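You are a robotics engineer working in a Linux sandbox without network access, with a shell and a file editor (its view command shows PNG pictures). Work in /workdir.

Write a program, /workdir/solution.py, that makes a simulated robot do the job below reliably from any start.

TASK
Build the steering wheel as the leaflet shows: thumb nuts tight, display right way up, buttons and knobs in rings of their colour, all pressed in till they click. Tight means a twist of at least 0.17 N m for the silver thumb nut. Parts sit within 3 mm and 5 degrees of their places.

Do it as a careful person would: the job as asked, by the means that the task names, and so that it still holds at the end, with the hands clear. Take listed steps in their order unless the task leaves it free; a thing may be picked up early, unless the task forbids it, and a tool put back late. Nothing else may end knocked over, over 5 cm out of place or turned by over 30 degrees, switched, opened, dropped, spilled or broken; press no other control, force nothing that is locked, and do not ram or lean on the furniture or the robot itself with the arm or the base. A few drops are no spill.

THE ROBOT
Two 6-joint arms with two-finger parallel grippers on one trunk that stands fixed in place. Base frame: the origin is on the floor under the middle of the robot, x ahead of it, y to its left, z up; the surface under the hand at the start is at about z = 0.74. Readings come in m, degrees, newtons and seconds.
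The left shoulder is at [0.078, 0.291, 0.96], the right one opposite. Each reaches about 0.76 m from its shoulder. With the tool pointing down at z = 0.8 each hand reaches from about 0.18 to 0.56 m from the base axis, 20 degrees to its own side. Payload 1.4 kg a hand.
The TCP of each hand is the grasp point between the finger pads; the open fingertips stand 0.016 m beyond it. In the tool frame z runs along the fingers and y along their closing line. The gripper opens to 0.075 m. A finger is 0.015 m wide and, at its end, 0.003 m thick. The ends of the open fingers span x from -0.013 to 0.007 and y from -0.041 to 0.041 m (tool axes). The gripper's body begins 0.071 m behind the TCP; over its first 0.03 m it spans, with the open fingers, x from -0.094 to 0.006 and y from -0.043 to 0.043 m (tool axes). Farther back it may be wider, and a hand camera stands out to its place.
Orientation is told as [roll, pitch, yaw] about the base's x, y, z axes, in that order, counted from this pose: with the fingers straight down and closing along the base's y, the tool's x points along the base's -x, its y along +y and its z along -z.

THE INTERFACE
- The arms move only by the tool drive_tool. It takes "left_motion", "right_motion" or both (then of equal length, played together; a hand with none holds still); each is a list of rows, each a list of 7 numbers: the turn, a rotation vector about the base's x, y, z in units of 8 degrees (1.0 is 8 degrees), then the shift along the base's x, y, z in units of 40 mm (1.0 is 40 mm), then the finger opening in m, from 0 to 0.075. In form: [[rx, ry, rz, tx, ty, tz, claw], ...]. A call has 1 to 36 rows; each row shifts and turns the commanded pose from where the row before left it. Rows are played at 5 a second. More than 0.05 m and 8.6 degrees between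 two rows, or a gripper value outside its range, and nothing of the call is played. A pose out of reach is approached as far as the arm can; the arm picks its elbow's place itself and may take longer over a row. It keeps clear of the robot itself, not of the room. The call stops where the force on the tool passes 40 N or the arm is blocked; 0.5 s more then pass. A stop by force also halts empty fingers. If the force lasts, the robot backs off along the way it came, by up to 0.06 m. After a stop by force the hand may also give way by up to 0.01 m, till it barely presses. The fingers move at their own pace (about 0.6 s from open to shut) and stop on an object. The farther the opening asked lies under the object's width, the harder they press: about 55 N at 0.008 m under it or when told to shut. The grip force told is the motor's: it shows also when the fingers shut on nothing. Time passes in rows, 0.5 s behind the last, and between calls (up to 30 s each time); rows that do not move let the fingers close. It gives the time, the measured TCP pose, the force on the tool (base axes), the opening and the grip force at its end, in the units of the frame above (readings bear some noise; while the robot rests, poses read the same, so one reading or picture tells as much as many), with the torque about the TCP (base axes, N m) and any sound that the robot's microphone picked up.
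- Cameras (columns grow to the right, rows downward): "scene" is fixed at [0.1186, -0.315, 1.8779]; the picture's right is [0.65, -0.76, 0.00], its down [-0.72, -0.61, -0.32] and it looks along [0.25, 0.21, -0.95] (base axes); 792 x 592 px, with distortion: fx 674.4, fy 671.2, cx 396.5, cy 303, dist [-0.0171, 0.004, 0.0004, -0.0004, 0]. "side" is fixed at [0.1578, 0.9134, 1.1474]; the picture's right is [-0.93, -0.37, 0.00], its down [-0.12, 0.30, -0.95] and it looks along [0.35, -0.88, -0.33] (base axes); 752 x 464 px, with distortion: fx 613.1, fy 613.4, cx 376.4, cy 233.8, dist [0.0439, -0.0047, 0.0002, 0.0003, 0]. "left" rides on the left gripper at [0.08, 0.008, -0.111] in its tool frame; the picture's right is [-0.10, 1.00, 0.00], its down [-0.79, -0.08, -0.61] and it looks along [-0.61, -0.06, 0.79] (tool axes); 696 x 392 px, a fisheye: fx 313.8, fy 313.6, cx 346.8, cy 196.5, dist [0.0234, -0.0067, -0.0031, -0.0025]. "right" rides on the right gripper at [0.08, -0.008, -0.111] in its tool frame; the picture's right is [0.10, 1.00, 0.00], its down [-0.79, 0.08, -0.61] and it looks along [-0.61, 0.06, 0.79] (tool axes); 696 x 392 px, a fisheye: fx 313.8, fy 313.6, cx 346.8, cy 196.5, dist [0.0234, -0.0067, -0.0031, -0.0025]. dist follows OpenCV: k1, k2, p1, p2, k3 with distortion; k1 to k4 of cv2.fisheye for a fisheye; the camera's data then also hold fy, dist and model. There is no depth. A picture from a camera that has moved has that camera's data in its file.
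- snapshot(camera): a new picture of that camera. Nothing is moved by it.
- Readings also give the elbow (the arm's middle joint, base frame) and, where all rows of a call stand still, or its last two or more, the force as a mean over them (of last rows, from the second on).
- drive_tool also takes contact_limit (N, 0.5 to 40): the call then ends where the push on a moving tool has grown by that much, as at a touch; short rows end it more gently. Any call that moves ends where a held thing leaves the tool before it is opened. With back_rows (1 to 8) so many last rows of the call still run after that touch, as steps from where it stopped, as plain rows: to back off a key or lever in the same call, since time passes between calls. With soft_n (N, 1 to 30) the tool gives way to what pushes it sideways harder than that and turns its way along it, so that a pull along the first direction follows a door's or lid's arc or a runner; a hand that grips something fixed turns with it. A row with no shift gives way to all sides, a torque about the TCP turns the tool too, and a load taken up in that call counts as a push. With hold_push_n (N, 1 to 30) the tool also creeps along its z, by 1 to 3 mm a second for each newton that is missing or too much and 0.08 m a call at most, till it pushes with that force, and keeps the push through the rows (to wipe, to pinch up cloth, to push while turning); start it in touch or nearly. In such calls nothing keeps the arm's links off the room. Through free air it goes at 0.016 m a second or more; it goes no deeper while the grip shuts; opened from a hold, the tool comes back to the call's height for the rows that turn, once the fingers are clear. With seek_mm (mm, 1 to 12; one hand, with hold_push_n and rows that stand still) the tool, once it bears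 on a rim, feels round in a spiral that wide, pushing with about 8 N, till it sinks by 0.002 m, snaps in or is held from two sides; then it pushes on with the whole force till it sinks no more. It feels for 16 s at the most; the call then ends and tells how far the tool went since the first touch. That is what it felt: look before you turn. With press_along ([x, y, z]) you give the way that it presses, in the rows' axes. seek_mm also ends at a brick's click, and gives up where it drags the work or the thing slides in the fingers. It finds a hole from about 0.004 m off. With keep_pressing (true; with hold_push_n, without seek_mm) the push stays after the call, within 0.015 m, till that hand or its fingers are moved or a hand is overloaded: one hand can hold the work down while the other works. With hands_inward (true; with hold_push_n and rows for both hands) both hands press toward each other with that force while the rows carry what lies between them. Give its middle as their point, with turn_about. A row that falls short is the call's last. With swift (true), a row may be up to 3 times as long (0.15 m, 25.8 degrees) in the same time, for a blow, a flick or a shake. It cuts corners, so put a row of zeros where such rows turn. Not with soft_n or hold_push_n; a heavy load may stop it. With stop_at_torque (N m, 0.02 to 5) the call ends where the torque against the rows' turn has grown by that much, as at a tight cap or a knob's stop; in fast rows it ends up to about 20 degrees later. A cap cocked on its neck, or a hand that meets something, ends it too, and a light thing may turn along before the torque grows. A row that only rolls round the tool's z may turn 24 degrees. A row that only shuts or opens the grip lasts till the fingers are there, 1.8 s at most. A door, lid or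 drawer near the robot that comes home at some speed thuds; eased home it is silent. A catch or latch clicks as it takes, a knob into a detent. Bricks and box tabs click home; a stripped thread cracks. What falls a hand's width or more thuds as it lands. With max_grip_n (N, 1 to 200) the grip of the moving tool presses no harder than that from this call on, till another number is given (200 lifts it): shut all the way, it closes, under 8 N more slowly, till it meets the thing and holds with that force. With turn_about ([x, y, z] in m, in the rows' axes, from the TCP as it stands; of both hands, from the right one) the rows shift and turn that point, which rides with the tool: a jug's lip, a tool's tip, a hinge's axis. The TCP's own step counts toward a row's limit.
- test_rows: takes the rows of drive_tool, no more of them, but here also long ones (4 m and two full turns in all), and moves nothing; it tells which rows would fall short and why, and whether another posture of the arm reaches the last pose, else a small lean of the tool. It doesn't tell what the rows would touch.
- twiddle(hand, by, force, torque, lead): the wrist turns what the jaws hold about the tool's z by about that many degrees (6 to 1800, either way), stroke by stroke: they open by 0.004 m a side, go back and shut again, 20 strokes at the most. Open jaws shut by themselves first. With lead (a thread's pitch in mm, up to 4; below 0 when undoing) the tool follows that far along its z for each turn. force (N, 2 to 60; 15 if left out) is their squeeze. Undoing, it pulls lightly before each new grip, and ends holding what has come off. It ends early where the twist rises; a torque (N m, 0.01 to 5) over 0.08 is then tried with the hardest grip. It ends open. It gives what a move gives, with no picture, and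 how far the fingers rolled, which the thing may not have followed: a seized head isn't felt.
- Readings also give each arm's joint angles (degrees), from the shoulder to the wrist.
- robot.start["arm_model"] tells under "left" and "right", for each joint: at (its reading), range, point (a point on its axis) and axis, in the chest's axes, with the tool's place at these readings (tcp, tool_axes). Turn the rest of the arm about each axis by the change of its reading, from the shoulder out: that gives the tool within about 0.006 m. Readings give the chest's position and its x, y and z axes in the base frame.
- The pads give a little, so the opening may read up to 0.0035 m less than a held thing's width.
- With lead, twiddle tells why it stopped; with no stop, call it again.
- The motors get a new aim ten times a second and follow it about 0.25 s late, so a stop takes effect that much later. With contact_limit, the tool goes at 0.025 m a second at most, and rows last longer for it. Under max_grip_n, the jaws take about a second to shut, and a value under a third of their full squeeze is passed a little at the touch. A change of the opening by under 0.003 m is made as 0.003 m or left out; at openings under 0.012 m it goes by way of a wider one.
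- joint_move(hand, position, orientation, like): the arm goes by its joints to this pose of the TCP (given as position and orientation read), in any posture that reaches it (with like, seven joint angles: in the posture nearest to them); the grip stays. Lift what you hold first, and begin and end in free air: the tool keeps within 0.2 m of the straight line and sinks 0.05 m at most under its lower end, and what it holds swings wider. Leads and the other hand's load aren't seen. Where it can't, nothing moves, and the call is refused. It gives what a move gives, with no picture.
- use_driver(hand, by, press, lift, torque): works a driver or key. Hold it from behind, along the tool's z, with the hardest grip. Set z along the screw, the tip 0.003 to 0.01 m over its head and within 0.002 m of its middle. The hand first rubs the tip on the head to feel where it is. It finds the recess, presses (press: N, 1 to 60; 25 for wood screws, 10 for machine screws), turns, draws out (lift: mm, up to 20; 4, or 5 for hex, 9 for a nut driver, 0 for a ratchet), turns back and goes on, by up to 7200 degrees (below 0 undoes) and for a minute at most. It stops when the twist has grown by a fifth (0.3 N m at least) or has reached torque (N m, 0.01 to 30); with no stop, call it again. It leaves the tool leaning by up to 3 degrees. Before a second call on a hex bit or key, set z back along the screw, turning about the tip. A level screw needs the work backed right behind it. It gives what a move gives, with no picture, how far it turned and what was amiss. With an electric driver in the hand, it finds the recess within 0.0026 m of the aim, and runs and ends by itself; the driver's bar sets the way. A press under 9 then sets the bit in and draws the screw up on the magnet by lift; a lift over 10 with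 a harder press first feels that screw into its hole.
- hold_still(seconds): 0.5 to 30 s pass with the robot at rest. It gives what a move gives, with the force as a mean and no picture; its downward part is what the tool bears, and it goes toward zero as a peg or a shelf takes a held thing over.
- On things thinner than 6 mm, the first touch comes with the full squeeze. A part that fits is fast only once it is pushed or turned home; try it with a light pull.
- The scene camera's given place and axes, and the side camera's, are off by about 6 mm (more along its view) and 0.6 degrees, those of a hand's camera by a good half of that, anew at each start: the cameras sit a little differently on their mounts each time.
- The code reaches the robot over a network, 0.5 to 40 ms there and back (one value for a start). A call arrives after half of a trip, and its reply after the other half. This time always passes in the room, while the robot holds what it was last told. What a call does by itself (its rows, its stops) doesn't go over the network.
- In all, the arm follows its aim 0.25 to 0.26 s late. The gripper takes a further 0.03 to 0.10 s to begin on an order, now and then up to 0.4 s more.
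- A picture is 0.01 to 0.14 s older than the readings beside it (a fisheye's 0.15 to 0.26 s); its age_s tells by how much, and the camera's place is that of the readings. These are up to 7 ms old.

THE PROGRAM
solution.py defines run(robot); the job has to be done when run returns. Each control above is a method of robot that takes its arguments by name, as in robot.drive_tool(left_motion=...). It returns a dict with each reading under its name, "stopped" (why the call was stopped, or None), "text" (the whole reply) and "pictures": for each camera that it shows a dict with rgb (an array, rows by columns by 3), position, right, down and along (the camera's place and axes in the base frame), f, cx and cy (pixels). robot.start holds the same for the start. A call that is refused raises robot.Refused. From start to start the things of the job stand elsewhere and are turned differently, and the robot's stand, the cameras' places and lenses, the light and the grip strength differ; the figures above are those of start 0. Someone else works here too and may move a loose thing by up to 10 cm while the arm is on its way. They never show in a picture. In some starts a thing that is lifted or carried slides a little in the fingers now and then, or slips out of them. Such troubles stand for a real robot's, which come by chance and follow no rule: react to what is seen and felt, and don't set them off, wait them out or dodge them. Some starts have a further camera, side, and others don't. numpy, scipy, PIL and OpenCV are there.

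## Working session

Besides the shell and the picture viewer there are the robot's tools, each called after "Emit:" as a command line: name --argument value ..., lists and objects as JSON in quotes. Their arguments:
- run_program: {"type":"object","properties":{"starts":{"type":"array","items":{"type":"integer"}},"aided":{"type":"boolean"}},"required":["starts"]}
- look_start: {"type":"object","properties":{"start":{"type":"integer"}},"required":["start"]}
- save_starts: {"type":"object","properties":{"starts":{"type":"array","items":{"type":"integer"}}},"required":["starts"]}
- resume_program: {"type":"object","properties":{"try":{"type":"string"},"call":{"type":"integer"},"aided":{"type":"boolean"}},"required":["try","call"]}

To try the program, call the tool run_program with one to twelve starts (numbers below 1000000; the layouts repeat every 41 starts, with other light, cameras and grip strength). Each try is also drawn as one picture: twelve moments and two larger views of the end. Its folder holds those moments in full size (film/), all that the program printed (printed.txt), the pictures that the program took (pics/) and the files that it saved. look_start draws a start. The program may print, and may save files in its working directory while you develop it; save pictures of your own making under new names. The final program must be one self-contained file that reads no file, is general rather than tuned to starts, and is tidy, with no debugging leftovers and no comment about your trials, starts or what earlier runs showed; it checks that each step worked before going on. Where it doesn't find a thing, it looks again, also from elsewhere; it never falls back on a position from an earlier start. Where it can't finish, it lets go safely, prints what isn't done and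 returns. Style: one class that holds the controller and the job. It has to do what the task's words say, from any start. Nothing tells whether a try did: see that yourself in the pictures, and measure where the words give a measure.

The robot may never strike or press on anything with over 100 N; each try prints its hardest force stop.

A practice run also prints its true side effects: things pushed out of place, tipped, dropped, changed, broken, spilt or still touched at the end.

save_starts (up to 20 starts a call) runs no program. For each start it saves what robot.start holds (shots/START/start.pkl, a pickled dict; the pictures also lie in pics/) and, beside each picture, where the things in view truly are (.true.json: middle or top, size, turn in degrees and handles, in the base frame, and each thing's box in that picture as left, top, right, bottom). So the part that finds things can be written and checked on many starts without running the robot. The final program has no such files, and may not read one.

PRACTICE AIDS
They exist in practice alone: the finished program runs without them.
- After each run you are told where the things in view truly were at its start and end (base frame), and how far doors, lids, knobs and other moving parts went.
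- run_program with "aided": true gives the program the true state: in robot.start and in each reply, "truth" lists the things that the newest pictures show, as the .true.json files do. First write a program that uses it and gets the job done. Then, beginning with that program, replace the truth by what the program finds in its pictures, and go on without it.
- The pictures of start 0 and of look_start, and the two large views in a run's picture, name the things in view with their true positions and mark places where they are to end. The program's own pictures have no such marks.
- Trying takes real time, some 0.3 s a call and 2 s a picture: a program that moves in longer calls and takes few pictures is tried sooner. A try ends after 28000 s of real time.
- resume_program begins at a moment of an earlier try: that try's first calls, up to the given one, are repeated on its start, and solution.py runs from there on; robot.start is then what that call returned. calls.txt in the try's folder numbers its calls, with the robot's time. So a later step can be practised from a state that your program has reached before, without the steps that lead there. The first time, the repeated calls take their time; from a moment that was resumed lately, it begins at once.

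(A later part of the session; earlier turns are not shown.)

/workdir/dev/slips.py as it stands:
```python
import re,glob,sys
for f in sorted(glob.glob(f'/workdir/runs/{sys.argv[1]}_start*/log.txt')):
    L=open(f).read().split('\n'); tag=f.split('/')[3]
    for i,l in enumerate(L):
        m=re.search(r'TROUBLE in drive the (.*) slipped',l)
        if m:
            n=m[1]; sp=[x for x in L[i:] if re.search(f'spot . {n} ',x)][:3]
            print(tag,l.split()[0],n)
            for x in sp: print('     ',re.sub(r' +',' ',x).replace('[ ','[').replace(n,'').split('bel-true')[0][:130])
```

```bash
cd /workdir; cat src/p3_vision.py; cat dev/hook.py; cat dev/bel.py; cat dev/t2.py
```

```text
# ---------------------------------------------------------------- pictures

def to_pixels(picture, points):
    """Pixels of points that are given in the camera's frame."""
    x, y, z = np.moveaxis(np.asarray(points, float), -1, 0)
    k = picture.get("dist", np.zeros(5))
    if picture.get("model") == "fisheye":
        radius = np.hypot(x, y) + 1e-12
        angle = np.minimum(np.arctan2(radius, z), 1.45)
        a2 = angle * angle
        scale = angle * (1 + a2 * (k[0] + a2 * (k[1] + a2 * (k[2] + a2 * k[3])))) / radius
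        u, v = x * scale, y * scale
    else:
        a, b = x / np.maximum(z, 1e-3), y / np.maximum(z, 1e-3)
        r2 = np.minimum(a * a + b * b, 2.0)
        scale = 1 + r2 * (k[0] + r2 * (k[1] + r2 * k[4]))
        u = a * scale + 2 * k[2] * a * b + k[3] * (r2 + 2 * a * a)
        v = b * scale + k[2] * (r2 + 2 * b * b) + 2 * k[3] * a * b
    return np.stack([picture["f"] * u + picture["cx"], picture.get("fy", picture["f"]) * v + picture["cy"]], -1)


def told_camera(picture):
    return pose(picture["position"], np.array([picture["right"], picture["down"], picture["along"]], float).T)


def in_picture(picture, pixels, border=3):
    rows, columns = picture["rgb"].shape[:2]
    u, v = pixels[..., 0], pixels[..., 1]
    inside = (u > border) & (v > border) & (u < columns - 1 - border) & (v < rows - 1 - border)
    if picture.get("model") == "fisheye":
        inside &= np.hypot(u - picture["cx"], v - picture["cy"]) < 0.485 * columns - border
    return inside


def sample(image, pixels):
    flat = pixels.reshape(pixels.shape[0], -1, 2).astype(np.float32)
    values = cv2.remap(image, flat[..., 0], flat[..., 1], cv2.INTER_LINEAR, borderMode=cv2.BORDER_REPLICATE)
    return values.reshape(pixels.shape[:-1] + image.shape[2:])


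def along_loop(loop, spacing):
    """Evenly spaced points on a closed polygon, and their directions."""
    edges = np.roll(loop, -1, axis=0) - loop
    lengths = np.linalg.norm(edges, axis=1)
    ends = np.cumsum(lengths)
    count = max(int(ends[-1] / spacing), 8)
    run = (np.arange(count) + 0.5) * ends[-1] / count
    which = np.searchsorted(ends, run)
    directions = edges[which] / lengths[which, None]
    return loop[which] + directions * (run - ends[which] + lengths[which])[:, None], directions


def hidden(eye, points, planes, margin):
    """Which points lie behind the convex solid with these planes, grown by margin."""
    room = margin - planes[:, :3] @ eye - planes[:, 3]
    slope = (points - eye) @ planes[:, :3].T
    with np.errstate(divide="ignore", invalid="ignore"):
        crossing = room / slope
    enter = np.where(slope < 0, crossing, 0.0).max(1)
    leave = np.where(slope >= 0, crossing, np.inf).min(1)
    distance = np.linalg.norm(points - eye, axis=1)
    return (enter < leave) & (enter < 1 - 2.5 * max(margin, 0) / distance)


def visible_edges(shape, eye):
    """Points on the edges of a shape that an eye (in its frame) sees: place, direction and contrast."""
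    found = []
    for feature in shape:
        kind, corners = feature["kind"], feature["points"]
        if feature["contrast"] is None:
            continue
        spacing = np.linalg.norm(corners.mean(0) - eye) * feature["spacing"]
        if kind == "solid":
            look = unit(corners.mean(0) - eye)
            across = unit(np.cross(look, np.eye(3)[np.argmin(abs(look))]))
            rays = corners - eye
            flat = np.stack([rays @ across, rays @ np.cross(across, look)], 1) / np.maximum(rays @ look, 1e-3)[:, None]
            points, directions = along_loop(corners[ConvexHull(flat).vertices], spacing)
        else:
            points, directions = along_loop(corners, spacing)
            if np.cross(corners, np.roll(corners, -1, axis=0)).sum(0) @ (eye - corners.mean(0)) < 0:
                continue
            if kind == "wall":
                facing = np.einsum("ij,ij->i", np.cross(directions, UP), eye - points) > 0
                points = points - np.outer(facing * feature["depth"], UP)
        keep = np.ones(len(points), bool)
        for other in shape:
            if other["kind"] == "solid" and other is not feature:
                keep &= ~hidden(eye, points, other["planes"], -0.4 * MM)
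        found.append((points[keep], directions[keep], np.broadcast_to(feature["contrast"], (keep.sum(), 2, 3))))
    if not found:
        return np.zeros((0, 3)), np.zeros((0, 3)), np.zeros((0, 2, 3))
    return tuple(np.concatenate(column) for column in zip(*found))


def edge_table(view, shape, T, screens, reach):
    """Searches across each visible edge of a shape at pose T for steps of the expected contrast.

    Gives how each edge point moves across its edge with the pose and with a swelling of all outlines
    (pixels), and the offsets and weights of the steps that were found.
    """
    picture, to_camera = view["picture"], inverse(view["camera"])
    eye = view["camera"][:3, 3]
    points, directions, contrast = visible_edges(shape, carry(inverse(T), eye))
    points, directions = carry(T, points), directions @ T[:3, :3].T
    pixels = to_pixels(picture, carry(to_camera, points))
    keep = in_picture(picture, pixels, 4)
    for planes in screens:
        keep &= ~hidden(eye, points, planes, 1.2 * MM)
    points, directions, contrast, pixels = points[keep], directions[keep], contrast[keep], pixels[keep]
    if len(points) < 6:
        return None
    rate = np.stack([to_pixels(picture, carry(to_camera, points + 1e-5 * axis)) - pixels for axis in np.eye(3)], 2) / 1e-5
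    tangent = unit(np.einsum("ijk,ik->ij", rate, directions))
    outward = np.stack([-tangent[:, 1], tangent[:, 0]], 1)
    push = np.einsum("ij,ijk->ik", outward, rate)
    jacobian = np.column_stack([push, np.cross(points - T[:3, 3], push), np.ones(len(points))])
    run = np.arange(-reach - 2, reach + 3)
    spots = pixels[:, None] + run[None, :, None] * outward[:, None]
    colours = sum(sample(view["image"], spots + side * tangent[:, None]) for side in (-1.2, 0, 1.2)) / 3
    steepness = np.linalg.norm(colours[:, 2:] - colours[:, :-2], axis=2)
    before, here, after = steepness[:, :-2], steepness[:, 1:-1], steepness[:, 2:]
    peak = (here > before) & (here >= after) & in_picture(picture, spots[:, 2:-2], 2)
    offsets = run[2:-2] + np.clip(0.5 * (before - after) / np.minimum(before - 2 * here + after, -1e-9), -0.5, 0.5)
    logs = np.log(colours + 0.04)
    strength = np.einsum("ijk,ilk->ijl", logs[:, :-4] - logs[:, 4:], contrast).max(2)
    weights = peak * np.clip(1.4 * strength - 0.4, 0, 1)
    return {"jacobian": jacobian, "offsets": offsets, "weights": weights, "points": points,
            "pixels": pixels, "outward": outward, "keep": keep}


def settle_edges(table, prior, lag, widths):
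    """The pose step that lays the edges on their likeliest steps, in ever narrower windows."""
    jacobian, step = table["jacobian"], np.zeros(7)
    swelling = np.diag([0, 0, 0, 0, 0, 0, 1.0])
    for width in widths:
        misses = table["offsets"] - (jacobian @ step)[:, None]
        belief = table["weights"] * np.exp(-0.5 * (misses / width) ** 2)
        total = belief.sum(1)
        trust = total / (total + 0.15)
        aims = (belief * table["offsets"]).sum(1) / (total + 1e-9)
        weight = trust / max(width, 1.0) ** 2
        information = jacobian.T @ (jacobian * weight[:, None]) + swelling
        step = np.linalg.solve(information + np.pad(prior, (0, 1)), jacobian.T @ (weight * aims) + np.r_[prior @ lag, 0])
    information = information[:6, :6] - np.outer(information[:6, 6], information[6, :6]) / information[6, 6]
    return step[:6], information, trust


def fit_shape(view, shape, T, spread, screens=(), reach=8, start=None):
    """Fits a shape to a picture; T is where it is expected, and spread the covariance of that.

    Gives the pose, what the picture tells of it, and the share of the edge points that were found.
    """
    prior = inverse(spread)
    fitted = T if start is None else start
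    for span in (reach, max(reach // 2, 3), 3):
        table = edge_table(view, shape, fitted, screens, span)
        if table is None:
            return {"pose": T, "information": np.zeros((6, 6)), "share": 0.0, "count": 0}
        widths = np.geomspace(max(span / 2.5, 0.8), 0.8, 6)
        step, information, trust = settle_edges(table, prior, step_between(fitted, T), widths)
        fitted = nudge(fitted, step)
    return {"pose": fitted, "information": information, "share": float(trust.mean() / 0.85), "count": len(trust)}


def make_view(picture, camera, solids=()):
    """A picture with its camera's pose, and a mask of the pixels that these solids leave open."""
    image = np.asarray(picture["rgb"], np.float32) / 255
    mask = in_picture(picture, np.stack(np.indices(image.shape[:2])[::-1], -1)).astype(np.float32)
    for body in solids:
        corners = carry(inverse(camera), body["points"])
        points = np.linspace(corners[:, None], corners[None], 6).reshape(-1, 3)
        if (points[:, 2] > 0.02).any():
            pixels = to_pixels(picture, points[points[:, 2] > 0.02])
            cv2.fillConvexPoly(mask, cv2.convexHull(np.clip(pixels, -5000, 5000).round().astype(np.int32)), 0)
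    return {"picture": picture, "camera": camera, "open": mask, "image": cv2.GaussianBlur(image, (0, 0), 0.6)}
# ---- practice hooks
import pickle, time as _time, traceback
np.set_printoptions(precision=1, suppress=True, linewidth=220)
U6 = np.array([1e3, 1e3, 1e3, 57.3, 57.3, 57.3])
_W = WheelBuilder
_state = dict(calls=0, truth=None, time=0.0, fails={})
_log = open('log.txt', 'w')
STATE, MAXFAIL, STOP_AFTER, PICS = None, 4, None, True
def say(*a): print(f"[{_state['calls']}]", *a, file=_log, flush=True)
NAMES = {'paddle bar': ('shift paddle bar', (0, -.4, 2)), 'spacer': ('wheel spacer', (0, -8, 7)), 'wheel plate': ('steering wheel plate', (0, 11, 2)), 'clamp plate': ('clamp plate', (0, -8, 4)), 'display': ('dash display', (0, 0, 4))}
for _c in BUTTONS: NAMES[_c + ' button'] = (_c + ' push button', (0, 0, .5))
for _c in KNOBS: NAMES[_c + ' knob'] = (_c + ' rotary knob', (0, 0, 3))
for _i in range(3): NAMES[f'thumb nut {_i + 1}'] = ('silver thumb nut', (0, 0, 6.3))
def show(T): return np.r_[T[:3, 3] * 1e3, heading(T[:3, 0]), math.degrees(math.acos(min(T[2, 2], 1)))]
def showtool(T): return np.r_[T[:3, 3] * 1e3, wrap(heading(T[:3, 1]) - 90), math.degrees(math.atan2(-T[2, 0], -T[2, 2])), math.degrees(math.asin(T[2, 1]))]
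def true_of(b, name, T=None):
    if name not in NAMES or not _state['truth'] or name not in b.value: return ''
    T = b.where(name) if T is None else T
    n, c = NAMES[name]; P = carry(T, np.array(c) * MM); L = [t for t in _state['truth'] if t['name'] == n]
    if not L: return ''
    t = min(L, key=lambda t: np.linalg.norm(P - t['centre']))
    return f"| true {(np.array(t['centre']) * 1e3).round().astype(int)} y{t['yaw']:.0f} t{t['tilt']} bel-true {(P - t['centre']) * 1e3} y{heading(T[:3, 0]):.0f} t{show(T)[4]:.0f}"
def _short(s):
    for a, c in (('the force on the tool changed by as much as was asked', 'TOUCH'), ("; the commanded pose now lies on the row's line, as far along as the tool got", ''), ('; the commanded pose is now the measured one', ''), ('stopped in ', ''), (' (right hand)', ''), (' (left hand)', '')): s = s.replace(a, c)
    return s
class _Spy:
    def __init__(s, robot): s._r = robot; s.start = robot.start; s.Refused = robot.Refused; _state['truth'] = robot.start.get('truth')
    def __getattr__(s, name):
        f = getattr(s._r, name)
        def call(**kw):
            try: r = f(**kw)
            finally: _state['calls'] += 1
            if r.get('truth'): _state['truth'] = r['truth']
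            _state['time'] = r.get('time', _state['time'])
            extra = {k.replace('the left tool ', '').replace('the right tool ', '')[:24]: v for k, v in r.items() if 'joints allow' not in k and k not in ('taken', 'stops so far', 'text', 'pictures', 'truth', 'stopped', 'time', 'chest position', 'chest axes') and not k.startswith(('left_', 'right_', 'left joints', 'right joints', 'taken', 'stopped in'))}
            if name == 'drive_tool':
                h = 'left' if 'left_motion' in kw else 'right'; o = {k: v for k, v in kw.items() if 'motion' not in k and k != 'press_along'}
                say(f"    d {h[0]} n{len(kw[h + '_motion'])} t{r['time']:.0f}", showtool(_state['b'].truly(h, r)).round().astype(int), 'e%.0f' % r.get(h + '_joint angles', [0] * 4)[3], o or '', 'F', np.array(r.get(h + '_mean force', r[h + '_contact_force'])), 'tz', r[h + '_torque'][2], 'w%.1f g%.0f' % (r[h + '_grip_width'] * 1e3, r[h + '_gripper_force']), 'HEARD ' + str(extra.pop('heard')) if 'heard' in extra else '', _short(r.get('stopped') or ''), extra or '')
            elif 'heard' in r: say('    HEARD in', name, r['heard'])
            return r
        return call
_init = _W.__init__
def _init2(self, robot): _state['b'] = self; _init(self, _Spy(robot))
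_W.truly = lambda b, h, r: b.true_arm(h, arm_angles(h, told_tool(r, h)))[0]
_W.__init__ = _init2
_KEYS = ('value', 'carrier', 'slot', 'angles', 'opening', 'told_mount', 'known', 'seated', 'blocks', 'false_places')
_snap = _W.snap
def _snap2(self, camera):
    v = _snap(self, camera); v['n'] = _state['calls']
    if PICS:
        v['draw'] = cv2.resize((255 * (v['picture']['rgb'] / 255.) ** .75).astype(np.uint8), None, fx=2, fy=2, interpolation=cv2.INTER_CUBIC)
        cv2.imwrite(f"o{v['n']:04d}.jpg", v['draw'][:, :, ::-1], [cv2.IMWRITE_JPEG_QUALITY, 80])
        pickle.dump(dict(picture={k: x for k, x in v['picture'].items() if k != 'rgb'}, name=camera, belief={k: getattr(self, k) for k in _KEYS}, spread=self.spread.astype(np.float32),
                     reading={k: x for k, x in self.reading.items() if k not in ('pictures', 'text', 'truth')}, truth=_state['truth']), open(f"s{v['n']:04d}.pkl", 'wb'))
    return v
_W.snap = _snap2
def _dots(b, view, name, shape, T, good):
    if not PICS: return
    view['camera'] = b.where(view['name'] + ' camera')
    t = edge_table(view, shape or b.things[name]['shape'], T, b.screens(view, name), 3)
    if t is not None:
        ok = (t['weights'] * np.exp(-.5 * (t['offsets'] / .8) ** 2)).sum(1) > .2
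        for p, o in zip(t['pixels'], ok): cv2.circle(view['draw'], tuple(np.round(((p + .5) * 2 - .5) * 8).astype(int)), 7, ((0, 255, 0) if good else (255, 255, 0)) if o else (255, 0, 255), -1, cv2.LINE_AA, 3)
        cv2.imwrite(f"o{view['n']:04d}.jpg", view['draw'][:, :, ::-1], [cv2.IMWRITE_JPEG_QUALITY, 80])
_observe = _W.observe
def _observe2(self, view, name, *a, **k):
    box, used = [], []; m, ac = self.measure, self.accept
    self.measure = lambda *a, **k: box.append(m(*a, **k)) or box[-1]
    self.accept = lambda f: (used.append(f), ac(f))
    try: good = _observe(self, view, name, *a, **k)
    finally: del self.measure, self.accept
    f = used[-1] if used else box[0]
    _dots(self, view, name, k.get('shape'), self.where(name), good)
    held = self.held and self.held['part']['name'] == name
    say(f"   see {view['name'][0]} {name} {'ok' if good else 'NO'}{' WIDE' if f is not box[0] else ''}", '/'.join('%.2f' % x['merit'] for x in box), f"n{f['count']}", f['step'] * U6, 'sd', np.sqrt(np.diag(f['doubt'])) * U6, true_of(self, name))
    return good
_W.observe = _observe2
_note = _W.note
def _note2(self, view, s):
    _note(self, view, s); n = s['item']['name']; _dots(self, view, n, None, self.where(n), True)
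    say(f"   spot {view['name'][0]} {n} {s['score']:.2f} p{s['paint']:.2f} e{s['share']:.2f} r{s['rest']}", show(self.where(n)).round().astype(int), true_of(self, n))
_W.note = _note2
def _trace(fn, text=None, after=None):
    f = getattr(_W, fn)
    def g(self, *a, **k):
        if text: say(' ', fn, text(self, *a, **k))
        try: r = f(self, *a, **k)
        except Trouble as e:
            if not hasattr(e, 'said'): e.said = 1; say('TROUBLE in', fn, e)
            raise
        if after: say(' ', fn, '->', after(self, r, *a, **k))
        return r
    setattr(_W, fn, g)
_trace('plan', after=lambda b, w, p, *a, **k: w and f"{w['hand']} cost {w['cost']:.2f} tool {showtool(b.resting(p) @ w['poses']).round().astype(int)} rel pitch {math.degrees(math.acos(-w['poses'][2, 2])):.0f} w{w['widths'] * 1e3:.1f} " + ('seat' if w['straight'] else 'relay' if 'lying' in w else 'ROUGH %.0f %.0f' % tuple(np.degrees(np.arcsin(w['poses'][[0, 2], 1])))))
_trace('plan_load', after=lambda b, w, a: f"sq{b.held.get('square')} w{b.held['width'] * 1e3:.1f} " + ('seat' if w is None else f"place {show(w).round().astype(int)} tool {showtool(b.load_at(w)).round().astype(int)}"))
_trace('plan_drag', after=lambda b, r, p: f"{r[0]} tool {showtool(r[1]).round().astype(int)} move {r[2] * 1e3} from {show(b.resting(p)).round().astype(int)} to {show(r[3]).round().astype(int)}")
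_trace('search', lambda b, items: [i['name'] for i in items][:4], lambda b, r, items: ['missing'] + [i['name'] for i in items if i['name'] not in b.known])
_trace('height_over_seat', after=lambda b, r: '%.1f' % (r * 1e3))
_trace('look_at_work', after=lambda b, r, h: (step_between(b.seat_of(b.held['part']), b.where(b.held['part']['name']))[:3] * 1e3, 'tilt %.1f' % show(b.where(b.held['part']['name']))[4]))
_trace('seen_at_seat', after=lambda b, r, h, p: (None if r is None else r * U6, true_of(b, p['name'], b.seat_of(p))))
_trace('plan_strokes', after=lambda b, r, p: (r[0], 'pitch %.0f' % showtool(r[1])[4], round(r[2]), round(r[3])))
for _fn in ('pick', 'locate', 'confirm', 'advance', 'approach', 'inspect', 'insert', 'seat', 'tighten', 'travel', 'drive'): _trace(_fn)
for _fn in ('recover', 'lay_down', 'release', 'press_home', 'drag', 'distrust', 'press', 'set_down', 'check_over'):
    if hasattr(_W, _fn): _trace(_fn, lambda *a, **k: '')
_work = _W.work_on
def _work2(self, part, aside=False):
    n = part['name']
    if n in self.done: return True
    if STOP_AFTER and STOP_AFTER in self.done: raise Trouble('enough')
    if _state['fails'].get(n, 0) >= MAXFAIL:
        if part['kind'] == 'plate': raise Trouble('gave up on ' + n)
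        say('GIVE UP', n); print('GIVE UP', n); self.done.append(n); return True
    d = {k: v for k, v in self.__dict__.items() if k not in ('robot', 'parts', 'fixtures', 'things') and not callable(v)}
    d['reading'] = {k: v for k, v in self.reading.items() if k not in ('pictures', 'truth')}; d['calls'] = _state['calls']
    if not self.held: pickle.dump(d, open(f"c{_state['calls']:04d}.pkl", 'wb'))
    say('====', n, 'aside' * aside, 't%.0f' % _state['time'])
    ok = _work(self, part, aside)
    if not ok: _state['fails'][n] = _state['fails'].get(n, 0) + 1
    return ok
_W.work_on = _work2
_over = _W.check_over
def _over2(self):
    gone = [n for n in self.done if _state['fails'].get(n, 0) >= MAXFAIL]; self.done = [n for n in self.done if n not in gone]; _over(self); self.done += gone
_W.check_over = _over2
_hemmed = _W.is_hemmed_in
_W.is_hemmed_in = lambda self, part: not self.seated and _hemmed(self, part)
def restore(robot):
    import base64, zlib
    d = pickle.loads(zlib.decompress(base64.b64decode(STATE))); _state['calls'] = d.pop('calls')
    b = WheelBuilder.__new__(WheelBuilder); b.__dict__.update(d); b.robot = _Spy(robot); _state['b'] = b
    if isinstance(b.seated, list): b.seated = {n: .0065 for n in b.seated}; b.efforts = b.presses; b.overturned = set()
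    for h in HANDS:
        if h + ' stand' not in b.value:
            b.believe(h + ' stand', np.zeros(6), STAND); b.value[h + ' stand'] = np.r_[-b.stand(h), 0, 0, 0]
    b.misfits = getattr(b, 'misfits', set())
    if isinstance(b.false_places, dict): b.tried_places = {n: [] for n in b.false_places}; b.false_places = []
    b.fixtures, b.parts = make_fixtures(), make_parts(); b.things = {i['name']: i for i in b.fixtures + b.parts}; b.survey = lambda: None
    return b
def run(robot):
    try: (restore(robot) if STATE else WheelBuilder(robot)).run()
    except Exception: say(traceback.format_exc()); raise
    say('END t%.0f' % _state['time'])
from core import *
import os,functools
PARTS=make_parts(); FIX=make_fixtures()
@functools.lru_cache(None)
def picmap(d):
    a=sorted(int(os.path.basename(f)[1:5]) for f in glob.glob(d+'/s[0-9]*.pkl'))
    b=sorted((int(os.path.basename(f).split('_')[0]),f) for f in glob.glob(d+'/pics/*.png') if not os.path.basename(f).startswith('000_'))
    return dict(zip(a,[f for _,f in b[len(b)-len(a):]]))
def rundir(run,s): return glob.glob(f'/workdir/runs/*{run}_start{s}')[0]
def raw(run,s,n): return cv2.imread(picmap(rundir(run,s))[n])[:,:,::-1].copy()
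def load(run,s,n):
    d=pickle.load(open(f'{rundir(run,s)}/s{n:04d}.pkl','rb')); b=WheelBuilder.__new__(WheelBuilder); b.__dict__.update(d['belief']); b.reading=d['reading']
    b.parts,b.fixtures=PARTS,FIX; b.things={p['name']:p for p in FIX+PARTS}; b.spread=d['spread'].astype(float); b.random=np.random.default_rng(0); b.held=None; b.brought=set(); b.false_places=[]
    for h in HANDS:
        if h+' stand' not in b.value: b.slot=dict(b.slot); b.believe(h+' stand',np.zeros(6),STAND); b.value[h+' stand']=np.r_[-b.stand(h),0,0,0]
    d['picture']['rgb']=raw(run,s,n)
    v={**make_view(d['picture'],b.where(d['name']+' camera'),b.own_solids(d['name'])),'name':d['name']}
    return b,v,d
def rect(v,T,x0,x1,y0,y1,k=3):
    X,Y=np.meshgrid(np.arange(x0,x1,1/k),np.arange(y1,y0,-1/k))
    P=carry(T,np.stack([X,Y,0*X],-1)*MM); px=to_pixels(v['picture'],carry(inverse(v['camera']),P))
    return cv2.remap(v['picture']['rgb'],px[...,0].astype(np.float32),px[...,1].astype(np.float32),cv2.INTER_CUBIC)
def grid(im,x0,x1,y0,y1,k=3,step=20):
    im=im.copy()
    for x in range(int(np.ceil(x0/step))*step,x1,step): cv2.line(im,(int((x-x0)*k),0),(int((x-x0)*k),8),(255,255,0)); cv2.putText(im,str(x),(int((x-x0)*k)-10,20),0,.35,(255,255,0))
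    for y in range(int(np.ceil(y0/step))*step,y1,step): cv2.line(im,(0,int((y1-y)*k)),(8,int((y1-y)*k)),(255,255,0)); cv2.putText(im,str(y),(10,int((y1-y)*k)+4),0,.35,(255,255,0))
    return im
def save(ims,cols=3):
    h=max(i.shape[0] for i in ims); w=max(i.shape[1] for i in ims); ims=[np.pad(i,((0,h-i.shape[0]),(0,w-i.shape[1]),(0,0))) for i in ims]; cols=min(cols,len(ims))
    ims+=[0*ims[0]]*(-len(ims)%cols); cv2.imwrite('/workdir/v/a.png',np.vstack([np.hstack(ims[i:i+cols]) for i in range(0,len(ims),cols)])[:,:,::-1])
def crop(im,x0,y0,x1,y1,z,g=.6): return cv2.resize((255*(im[y0:y1,x0:x1]/255.)**g).astype(np.uint8),None,fx=z,fy=z,interpolation=cv2.INTER_CUBIC)
from bel import *
import sys
run,s,a,z,name=sys.argv[1],int(sys.argv[2]),int(sys.argv[3]),int(sys.argv[4]),sys.argv[5]
P=np.array([float(x) for x in sys.argv[6].split(',')])/1e3
ims=[]
for n in sorted(picmap(rundir(run,s))):
    if not a<=n<=z: continue
    b,v,d=load(run,s,n); b.known=set(b.known)-{name}; item=b.things[name]
    px=to_pixels(v['picture'],carry(inverse(v['camera']),P))
    if not in_picture(v['picture'],px): continue
    c=b.candidates(v,item)
    print(n,d['name'],px.round(),[(o['rest'],round(o['score'],2),round(o['paint'],2),round(o['share'],2),'TRUE' if np.linalg.norm(centre_of(o)-P)<.02 else tuple((centre_of(o)*1e3).round().astype(int).tolist())) for o in sorted(c,key=lambda o:-o['score'])[:3]])
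    im=cv2.getRectSubPix(v['picture']['rgb'],(80,80),tuple(map(float,px))); im=cv2.resize((255*(im/255.)**.7).astype(np.uint8),None,fx=3,fy=3,interpolation=cv2.INTER_CUBIC); cv2.putText(im,str(n),(4,14),0,.5,(255,255,0)); ims.append(im)
save(ims,6)
```

```bash
cd /workdir; cat src/p1_geom.py src/p2_prims.py; grep -n "def clearance" -A16 src/p4_arm.py; python dev/slips.py "runs/0[23]*" 2>&1 | cut -c1-220 | tail -40
```

```text
"""Builds the steering wheel of the leaflet with two soft arms and their hand cameras."""
import itertools
import math

import cv2
import numpy as np
from numpy.linalg import inv as inverse
from scipy.spatial import ConvexHull
from scipy.spatial.transform import Rotation

MM = 0.001
UP = np.array([0.0, 0.0, 1.0])
HANDS = ("left", "right")


# ---------------------------------------------------------------- poses

def turn(vector):
    """The rotation matrix of a rotation vector in radians."""
    return cv2.Rodrigues(np.asarray(vector, float).reshape(3, 1))[0]


def turn_of(matrix):
    return Rotation.from_matrix(matrix[:3, :3]).as_rotvec()


def pose(position=(0, 0, 0), matrix=None):
    """A pose, or one for each of many positions."""
    result = np.tile(np.eye(4), np.shape(position)[:-1] + (1, 1))
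    result[..., :3, 3] = position
    if matrix is not None:
        result[..., :3, :3] = matrix
    return result


def shift(x=0.0, y=0.0, z=0.0):
    return pose(np.stack(np.broadcast_arrays(x, y, z), -1))


def spin(axis, degrees):
    """A pose that only turns, about the axis "x", "y" or "z"; or one for each of many angles."""
    (i, j), angles = {"x": (1, 2), "y": (2, 0), "z": (0, 1)}[axis], np.radians(degrees)
    T = np.tile(np.eye(4), angles.shape + (1, 1))
    T[..., i, i], T[..., i, j], T[..., j, i], T[..., j, j] = np.cos(angles), -np.sin(angles), np.sin(angles), np.cos(angles)
    return T


def carry(T, points):
    """Where a pose puts these points; or where each of many poses puts them all."""
    return np.asarray(points, float) @ T[..., :3, :3].swapaxes(-1, -2) + (T[:, None, :3, 3] if T.ndim > 2 else T[:3, 3])


def nudge(T, step):
    """The pose T shifted by step[:3] and turned about its own origin by step[3:]."""
    return pose(T[:3, 3] + step[:3], turn(step[3:]) @ T[:3, :3])


def step_between(A, B):
    """The step that nudges A to B."""
    return np.r_[B[:3, 3] - A[:3, 3], turn_of(B[:3, :3] @ A[:3, :3].T)]


def heading(vector):
    return math.degrees(math.atan2(vector[1], vector[0]))


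def wrap(degrees, period=360.0):
    return (degrees + period / 2) % period - period / 2


def combinations(*ranges):
    """All combinations of these values, as one array for each range."""
    return np.array(list(itertools.product(*ranges)), float).T


def unit(v):
    return v / (np.linalg.norm(v, axis=-1, keepdims=True) + 1e-12)


# ---------------------------------------------------------------- shapes (given in mm)

def circle(x, y, radius, count=20):
    angles = np.arange(count) * 2 * math.pi / count
    return np.stack([x + radius * np.cos(angles), y + radius * np.sin(angles)], 1)


def rounded(corners, radius, count=16):
    """The outline around circles at these corners, anticlockwise."""
    points = np.concatenate([circle(x, y, radius, count) for x, y in corners])
    return points[ConvexHull(points).vertices]


def rectangle(x0, x1, y0, y1):
    return np.array([(x0, y0), (x1, y0), (x1, y1), (x0, y1)], float)


def mirrored(right_half):
    half = np.array(right_half, float)
    return np.concatenate([half, half[::-1] * (-1, 1)])


def at_height(outline, z):
    return np.column_stack([outline, np.full(len(outline), z)])


def mark(outline, z, contrast, spacing=0.012):
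    """A level edge that shows all round. Contrast weighs the logarithms of red, green and blue:
    the sum is about 1 or more higher inside the outline than outside."""
    return {"kind": "mark", "points": at_height(outline, z) * MM, "contrast": contrast, "spacing": spacing}


def wall(outline, z0, z1, contrast, spacing=0.02):
    """The silhouette of a flat piece of any outline."""
    return {**mark(outline, z1, contrast, spacing), "kind": "wall", "depth": (z1 - z0) * MM}


def solid(points, contrast=None, spacing=0.012):
    """A convex body: it hides what is behind it, and with a contrast its silhouette is an edge."""
    points = np.asarray(points, float) * MM
    planes = np.unique(ConvexHull(points).equations.round(9), axis=0)
    return {"kind": "solid", "points": points, "planes": planes, "contrast": contrast, "spacing": spacing}


def prism(outline, z0, z1, contrast=None, spacing=0.012):
    return solid(np.concatenate([at_height(outline, z0), at_height(outline, z1)]), contrast, spacing)


def moved_planes(T, planes):
    normals = planes[:, :3] @ T[:3, :3].T
    return np.column_stack([normals, planes[:, 3] - normals @ T[:3, 3]])


def moved_shape(T, shape):
    return [{**feature, "points": carry(T, feature["points"]),
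             **({"planes": moved_planes(T, feature["planes"])} if "planes" in feature else {})} for feature in shape]


def screens_of(shape, T):
    return [moved_planes(T, feature["planes"]) for feature in shape if feature["kind"] == "solid"]


def halo(outline, z, gap):
    """Points all round an outline, a gap outside it; several gaps take turns."""
    points, directions = along_loop(at_height(outline, z), cv2.arcLength(outline.astype(np.float32), True) / 60)
    return (points + np.resize(gap, (len(points), 1)) * np.cross(directions, UP)) * MM


def patch(outline, z, colour, weight=1.0, inset=2.0, without=()):
    """Points that show a colour: they fill a level outline, but for the outlines to do without."""
    def depth(polygon, point):
        return cv2.pointPolygonTest(polygon.astype(np.float32), point, True)

    step = math.sqrt(cv2.contourArea(outline.astype(np.float32)) / 50)
    xs, ys = (np.arange(low + (high - low) % step / 2, high, step) for low, high in zip(outline.min(0), outline.max(0)))
    points = [(x, y) for x, y in [*itertools.product(xs, ys), *halo(outline, z, -inset)[::2, :2] / MM]
              if depth(outline, (x, y)) > 0.9 * inset and all(depth(gap, (x, y)) < -inset for gap in without)]
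    return at_height(np.array(points), z) * MM, colour, weight


def ball(radius, z):
    """Points spread evenly over a sphere."""
    heights, angles = np.linspace(-0.97, 0.97, 40), 2.4 * np.arange(40)
    rings = np.sqrt(1 - heights ** 2)
    return (radius * np.stack([rings * np.cos(angles), rings * np.sin(angles), heights], 1) + z * UP) * MM
134:def clearance(poses, points, boxes, enough=0.05):
135-    """For each of many poses, how far these points that ride on it stay off the boxes."""
136-    gaps = np.full(len(poses), enough)
137-    extent = np.linalg.norm(points, axis=1).max()
138-    for box in boxes:
139-        near = np.linalg.norm(poses[:, :3, 3] - box["middle"], axis=1) < box["size"] + extent + enough
140-        planes = (box["planes"] @ poses[near]).astype(np.float32)
141-        heights = planes[..., :3] @ points.T.astype(np.float32) + planes[..., 3:]
142-        gaps[near] = np.minimum(gaps[near], heights.max(1).min(1))
143-    return gaps
144-
145-
146-def gap_to_spikes(poses, opening, spikes):
147-    """For each of many tool poses, how far the fingers' roots, the gripper's body and its camera stay off these points."""
148-    points, roots = carry(inverse(poses), spikes)[:, :, None] / MM, opening / 2 / MM + 18
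149-    low, high = np.array([[(-60, -roots, -62), (5, roots, -42)], [(-94, -45, -88), (12, 45, -62)], [(-74, -30, -200), (-14, 30, -88)],
150-                          [(-14, -10, -128), (70, 10, -112)], [(70, -22, -137), (103, 22, -104)]]).swapaxes(0, 1)
```

```bash
cd /workdir; cat dev/slips.py; ls runs | sed 's/_start.*//' | uniq -c | tail -20; python dev/slips.py "0[23]*" 2>&1 | cut -c1-200 | tail -40
```

```text
import re,glob,sys
for f in sorted(glob.glob(f'/workdir/runs/{sys.argv[1]}_start*/log.txt')):
    L=open(f).read().split('\n'); tag=f.split('/')[3]
    for i,l in enumerate(L):
        m=re.search(r'TROUBLE in drive the (.*) slipped',l)
        if m:
            n=m[1]; sp=[x for x in L[i:] if re.search(f'spot . {n} ',x)][:3]
            print(tag,l.split()[0],n)
            for x in sp: print('     ',re.sub(r' +',' ',x).replace('[ ','[').replace(n,'').split('bel-true')[0][:130])
      1 013
      1 014
      1 015
      1 016
      4 017
      4 018
      1 019
     12 020
     12 021
      1 022
     12 023
      1 024
      1 025
     10 026
     12 027
     12 028
     12 029
      3 030
     12 031
     12 032
      [993] spot r  0.61 p0.64 e0.94 r1 [372 -571 747 147 23] | true [571 -431 756] y-76 t0 
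      [1014] spot r  0.77 p0.82 e0.94 r0 [344 -560 748 140 0] | true [571 -431 756] y-76 t0 
027_start5 [1026] display
      [1029] spot s  0.82 p0.83 e0.98 r0 [346 -574 748 125 0] | true [571 -431 756] y-76 t0 
      [1031] spot r  0.75 p0.80 e0.94 r0 [343 -575 748 125 0] | true [571 -431 756] y-76 t0 
029_start29 [543] blue button
      [778] spot s  0.55 p0.68 e0.61 r1 [501 -5 810 -109 73] | true [374 -81 752] y116 t180 
      [782] spot l  0.69 p0.75 e0.84 r0 [379 -82 749 159 90] | true [374 -81 752] y116 t180 
      [785] spot r  0.69 p0.76 e0.82 r1 [378 -79 749 -98 73] | true [374 -81 752] y116 t180 
029_start5 [1029] display
031_start15 [133] display
      [136] spot s  0.92 p0.68 e1.02 r0 [401 -447 756 60 180] | true [397 -447 752] y-120 t180 
      [138] spot r  0.86 p0.65 e0.98 r0 [398 -445 755 61 180] | true [397 -447 752] y-120 t180 
      [159] spot r  0.76 p0.79 e0.96 r1 [288 -455 747 -123 23] | true [284 -454 752] y-123 t22 
032_start15 [935] green button
      [938] spot s  0.83 p0.84 e0.97 r0 [421 -115 749 122 90] | true [418 -116 749] y-142 t90 
      [940] spot r  0.85 p0.85 e1.01 r0 [420 -114 749 121 90] | true [418 -116 749] y-142 t90 
      [962] spot r  0.79 p0.85 e0.84 r0 [330 -489 749 24 90] | true [329 -489 749] y-71 t90 
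032_start18 [1001] display
      [1004] spot s  0.71 p0.83 e0.85 r0 [337 56 748 -46 0] | true [339 59 752] y-46 t22 
      [1006] spot r  0.77 p0.82 e0.94 r1 [342 63 747 -47 23] | true [339 59 752] y-46 t22 
      [1028] spot r  0.78 p0.83 e0.93 r0 [421 -449 748 160 0] | true [419 -451 752] y160 t0 
032_start23 [445] white button
      [661] spot s  0.79 p0.80 e0.97 r1 [363 424 749 -159 73] | true [358 424 749] y104 t90 
      [663] spot l  0.70 p0.79 e0.78 r1 [356 422 749 -162 73] | true [358 424 749] y104 t90 
      [685] spot l  0.77 p0.80 e0.93 r0 [291 538 749 -69 90] | true [293 537 749] y30 t90 
032_start23 [884] purple knob
      [927] spot s  0.71 p0.72 e0.97 r0 [645 -90 748 -26 0] | true [644 -87 751] y89 t180 
      [929] spot r  0.81 p0.87 e0.86 r0 [641 -96 748 19 0] | true [644 -87 751] y89 t180 
032_start32 [33] paddle bar
      [36] spot s  0.45 p0.69 e0.31 r0 [514 -70 769 -80 0] | true [513 -72 771] y-80 t16 
      [84] spot r  0.40 p0.60 e0.33 r0 [518 -77 769 -68 0] | true [513 -72 771] y-80 t16 
      [98] spot r  0.45 p0.69 e0.31 r0 [517 -78 769 -69 0] | true [513 -72 771] y-80 t16 
032_start34 [554] white button
      [833] spot s  0.53 p0.58 e0.85 r0 [517 66 811 -15 90] | true [591 -100 752] y95 t180 
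      [858] spot s  0.53 p0.58 e0.85 r0 [518 66 811 -17 90] | true [591 -100 752] y95 t180 
      [867] spot l  0.52 p0.71 e0.45 r0 [430 66 811 55 90] | true [591 -100 752] y95 t180 
032_start34 [1002] display
      [1005] spot s  0.98 p1.00 e0.99 r-1 [570 -298 752 -113 0] | true [566 -298 756] y-113 t0 
      [1007] spot r  1.02 p1.04 e0.98 r-1 [570 -297 751 -113 0] | true [566 -298 756] y-113 t0 
```

```bash
cd /workdir; python dev/slips.py "0[23]*" 2>&1 | grep -v "^ " | awk '{printf "%s %s %s %s; ", $1,$2,$3,$4}'; echo; dev/L 032 37 1040 1135 170 | grep -v "see " | cut -c1-190 | head -70
```

```text
021_start42 [166] paddle bar; 023_start41 [142] clamp plate; 023_start81 [34] left grip; 023_start81 [577] blue button; 026_start95 [65] right grip; 027_start49 [190] clamp plate; 027_start5 [210] clamp plate; 027_start5 [687] orange button; 027_start5 [988] display ; 027_start5 [1026] display ; 029_start29 [543] blue button; 029_start5 [1029] display ; 031_start15 [133] display ; 032_start15 [935] green button; 032_start18 [1001] display ; 032_start23 [445] white button; 032_start23 [884] purple knob; 032_start32 [33] paddle bar; 032_start34 [554] white button; 032_start34 [1002] display ; 
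[1040] d r n12 t2071 [540 -401 849 38 19 0] e63 F [1.2 0.3 -0.7] tz -0.05 w75.0 g0 
[1041] spot r left grip 0.87 p0.91 e0.96 r0 [581 -368 748 41 0] 
[1042] d r n16 t2076 [547 -330 849 -51 20 -1] e65 F [3.1 -0.5 -0.4] tz 0.0 w75.0 g0 
[1043] plan -> right cost 0.13 tool [579 -370 767 41 20 0] rel pitch 20 w28.0 seat
[1044] d r n1 t2078 [547 -331 850 -51 19 -1] e65 F [2.6 -0.1 -0.4] tz 0.04 w41.0 g0 
[1045] d r n17 t2082 [581 -371 816 41 20 0] e52 F [0.8 1. 0.5] tz -0.04 w41.0 g0 
[1048] d r n8 t2085 [578 -371 792 41 20 0] e54 {'contact_limit': 15} F [-0.1 -0.1 1.3] tz -0.04 w41.0 g0 
[1051] d r n6 t2088 [579 -370 778 41 20 0] e55 {'contact_limit': 15} F [-0.8 1.1 0.2] tz -0.02 w41.0 g0 
[1052] d r n6 t2090 [579 -370 767 41 20 0] e55 {'contact_limit': 15} F [-0.3 -0.1 -0.2] tz -0.03 w41.0 g0 
[1053] d r n1 t2091 [579 -370 767 41 20 0] e56 F [1.5 -0.1 5.] tz -0.02 w27.2 g60 
[1054] d r n6 t2092 [579 -370 796 41 20 0] e53 F [1.4 0.8 -1.2] tz -0.01 w27.2 g60 
[1056] plan_load -> sqTrue w27.2 seat
[1057] d r n18 t2098 [422 19 868 1 19 -2] e64 F [1.2 0.3 -0.3] tz 0.02 w27.2 g60 
[1058] look_at_work -> (([-4.6, -2. , 44.8]), 'tilt 2.2')
[1059] d r n6 t2101 [424 19 849 1 20 -1] e68 {'contact_limit': 15} F [0.5 1.2 0.] tz 0.03 w27.2 g60 
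[1060] look_at_work -> (([-0.9, 0.2, 29.3]), 'tilt 0.8')
[1061] d r n6 t2103 [426 19 841 0 20 -1] e70 {'contact_limit': 15} F [0.4 0.5 0.6] tz 0.02 w27.2 g60 
[1062] look_at_work -> (([1.9, -0. , 20.9]), 'tilt 0.4')
[1063] d r n8 t2106 [425 18 833 0 20 -1] e72 {'contact_limit': 15} F [0. -0.4 0.1] tz 0.03 w27.1 g60 
[1064] d r n3 t2107 [425 18 831 0 20 -1] e72 {'contact_limit': 15} F [-2.1 -1.7 0.3] tz 0.03 w27.1 g60 
[1065] d r n7 t2109 [426 19 822 0 20 0] e72 {'hold_push_n': 3} F [-0.5 -0.5 0.3] tz -0.01 w27.1 g60 
[1066] d r n6 t2111 [426 20 821 0 20 0] e73 {'hold_push_n': 3} F [-0.1 0.1 4.9] tz 0.03 w27.1 g60 
[1067] look_at_work -> (([2. , 0. , 0.7]), 'tilt 0.5')
[1067] height_over_seat -> 1.0
[1067] press 
[1068] d r n3 t2112 [426 19 820 0 20 0] e73 F [-0.2 1.2 12.1] tz 0.01 w27.1 g60 
[1069] d r n3 t2113 [425 19 818 0 20 0] e73 F [-1.8 -0.9 17.3] tz -0.03 w27.1 g60 
[1070] d r n3 t2114 [425 18 816 0 20 -1] e73 F [-2.7 -1.3 22.8] tz 0.02 w27.0 g60 HEARD snap 
[1071] d r n4 t2116 [426 19 819 0 20 0] e73 F [-0.5 0.9 12.5] tz 0.05 w27.0 g60 
[1072] d r n6 t2118 [426 19 820 0 20 0] e73 {'hold_push_n': 2} F [-1.6 -1.1 2.6] tz 0.07 w27.0 g60 
[1072] release 
[1073] d r n1 t2118 [423 17 819 0 19 -1] e72 F [-1.8 -1.7 0.3] tz 0.0 w38.0 g0 
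[1074] d r n6 t2120 [418 14 851 0 18 -2] e68 F [0.1 0.7 -1.2] tz 0.01 w38.0 g0 
[1075] seen_at_seat -> (([0.2, 0.1, 0.9, -0.3, 0.5, -0.1]), '')
[1075] ==== right grip t2120
[1075] plan -> right cost 0.08 tool [280 -305 766 -43 -4 0] rel pitch 4 w28.0 seat
[1076] d r n16 t2125 [253 -329 860 43 9 0] e141 F [-0.8 0.3 0.3] tz -0.01 w75.0 g0 
[1077] spot r right grip 0.85 p0.91 e0.94 r0 [279 -306 748 -43 0] 
[1078] d r n16 t2129 [269 -297 862 -46 0 0] e132 F [0.5 0.5 -0.7] tz 0.03 w75.0 g0 
[1079] plan -> right cost 0.08 tool [279 -306 766 -43 -4 0] rel pitch 4 w28.0 seat
[1080] d r n1 t2131 [271 -296 862 -45 0 1] e132 F [1.1 0. 0.1] tz -0.02 w41.0 g0 
[1081] d r n5 t2133 [277 -306 813 -44 -4 0] e133 F [-0.6 -0.5 0.8] tz -0.01 w41.0 g0 
[1083] d r n8 t2135 [278 -306 788 -44 -4 -1] e134 {'contact_limit': 15} F [-1.7 0.9 0.3] tz -0.02 w41.0 g0 
[1085] d r n5 t2137 [279 -306 777 -43 -4 0] e134 {'contact_limit': 15} F [1.5 0.5 -0.1] tz -0.02 w41.0 g0 
[1086] d r n6 t2138 [280 -306 766 -43 -4 0] e135 {'contact_limit': 15} F [0.6 0.2 1.6] tz -0.02 w41.0 g0 
[1087] d r n1 t2139 [280 -306 766 -43 -4 0] e135 F [0.1 -0.1 2.1] tz -0.04 w27.1 g60 
[1088] d r n6 t2141 [281 -307 799 -43 -4 0] e133 F [0.6 0. -1.5] tz -0.03 w27.1 g60 
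[1089] plan_load -> sqTrue w27.1 seat
[1090] d r n10 t2144 [433 -211 868 0 -4 1] e73 F [-2.9 -0.3 -0.6] tz -0.03 w27.1 g60 
[1091] look_at_work -> (([3.9, 1.6, 45.9]), 'tilt 0.9')
[1092] d r n7 t2147 [430 -213 851 0 -5 0] e75 {'contact_limit': 15} F [-1.2 0.4 -0.6] tz 0.02 w27.1 g60 
[1093] look_at_work -> (([-2.5, -0.1, 30.]), 'tilt 0.2')
[1094] d r n6 t2149 [431 -213 837 0 -6 0] e75 {'contact_limit': 15} F [-2.3 -0.5 0.2] tz -0.03 w27.1 g60 
[1095] look_at_work -> (([-0.8, 0.2, 16.3]), 'tilt 0.5')
[1096] d r n6 t2152 [432 -213 832 0 -6 0] e76 {'contact_limit': 15} F [-1.5 0. 0.6] tz -0.03 w27.1 g60 
[1097] d r n7 t2153 [431 -213 825 0 -6 0] e76 {'hold_push_n': 3} F [-0.3 0. 1.7] tz 0.02 w27.1 g60 
[1098] d r n6 t2155 [431 -213 825 0 -6 0] e76 {'hold_push_n': 3} F [-0.9 -0.1 3.6] tz -0.06 w27.1 g60 
[1099] look_at_work -> (([-0.1, 0.4, 4.8]), 'tilt 0.3')
[1099] height_over_seat -> 5.1
[1100] d r n2 t2173 [432 -216 825 0 -6 2] e76 {'hold_push_n': 8, 'seek_mm': 5} F [0.4 -0.3 8.4] tz -0.02 w27.0 g60 {'went since the first tou': [-0.0001, -0.001, 0.0002]}
[1101] look_at_work -> (([-0.4, 0.2, 5.]), 'tilt 1.6')
[1101] height_over_seat -> 5.1
[1101] press 
[1102] d r n3 t2175 [432 -216 824 0 -6 2] e77 F [2.3 1.7 15.] tz 0.0 w27.0 g60 
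[1103] d r n3 t2176 [431 -217 823 0 -6 2] e77 F [1.7 0.6 21.4] tz -0.02 w27.0 g60 
[1104] d r n3 t2177 [430 -217 822 0 -6 2] e77 F [0.4 1.5 25.3] tz -0.02 w27.0 g60 
[1105] d r n3 t2178 [429 -217 821 0 -7 2] e77 F [2.2 1. 28.6] tz 0.03 w27.0 g60 
[1106] d r n3 t2179 [428 -217 817 0 -7 2] e77 F [-0.5 -0.1 30.7] tz 0.0 w27.0 g60 
[1107] d r n4 t2180 [432 -216 824 0 -6 2] e77 F [2.5 1.5 17.1] tz -0.03 w27.0 g60 
[1108] d r n6 t2182 [433 -221 826 0 -6 0] e76 {'hold_push_n': 2} F [-1. 0.5 3.7] tz 0.02 w27.0 g60 
```

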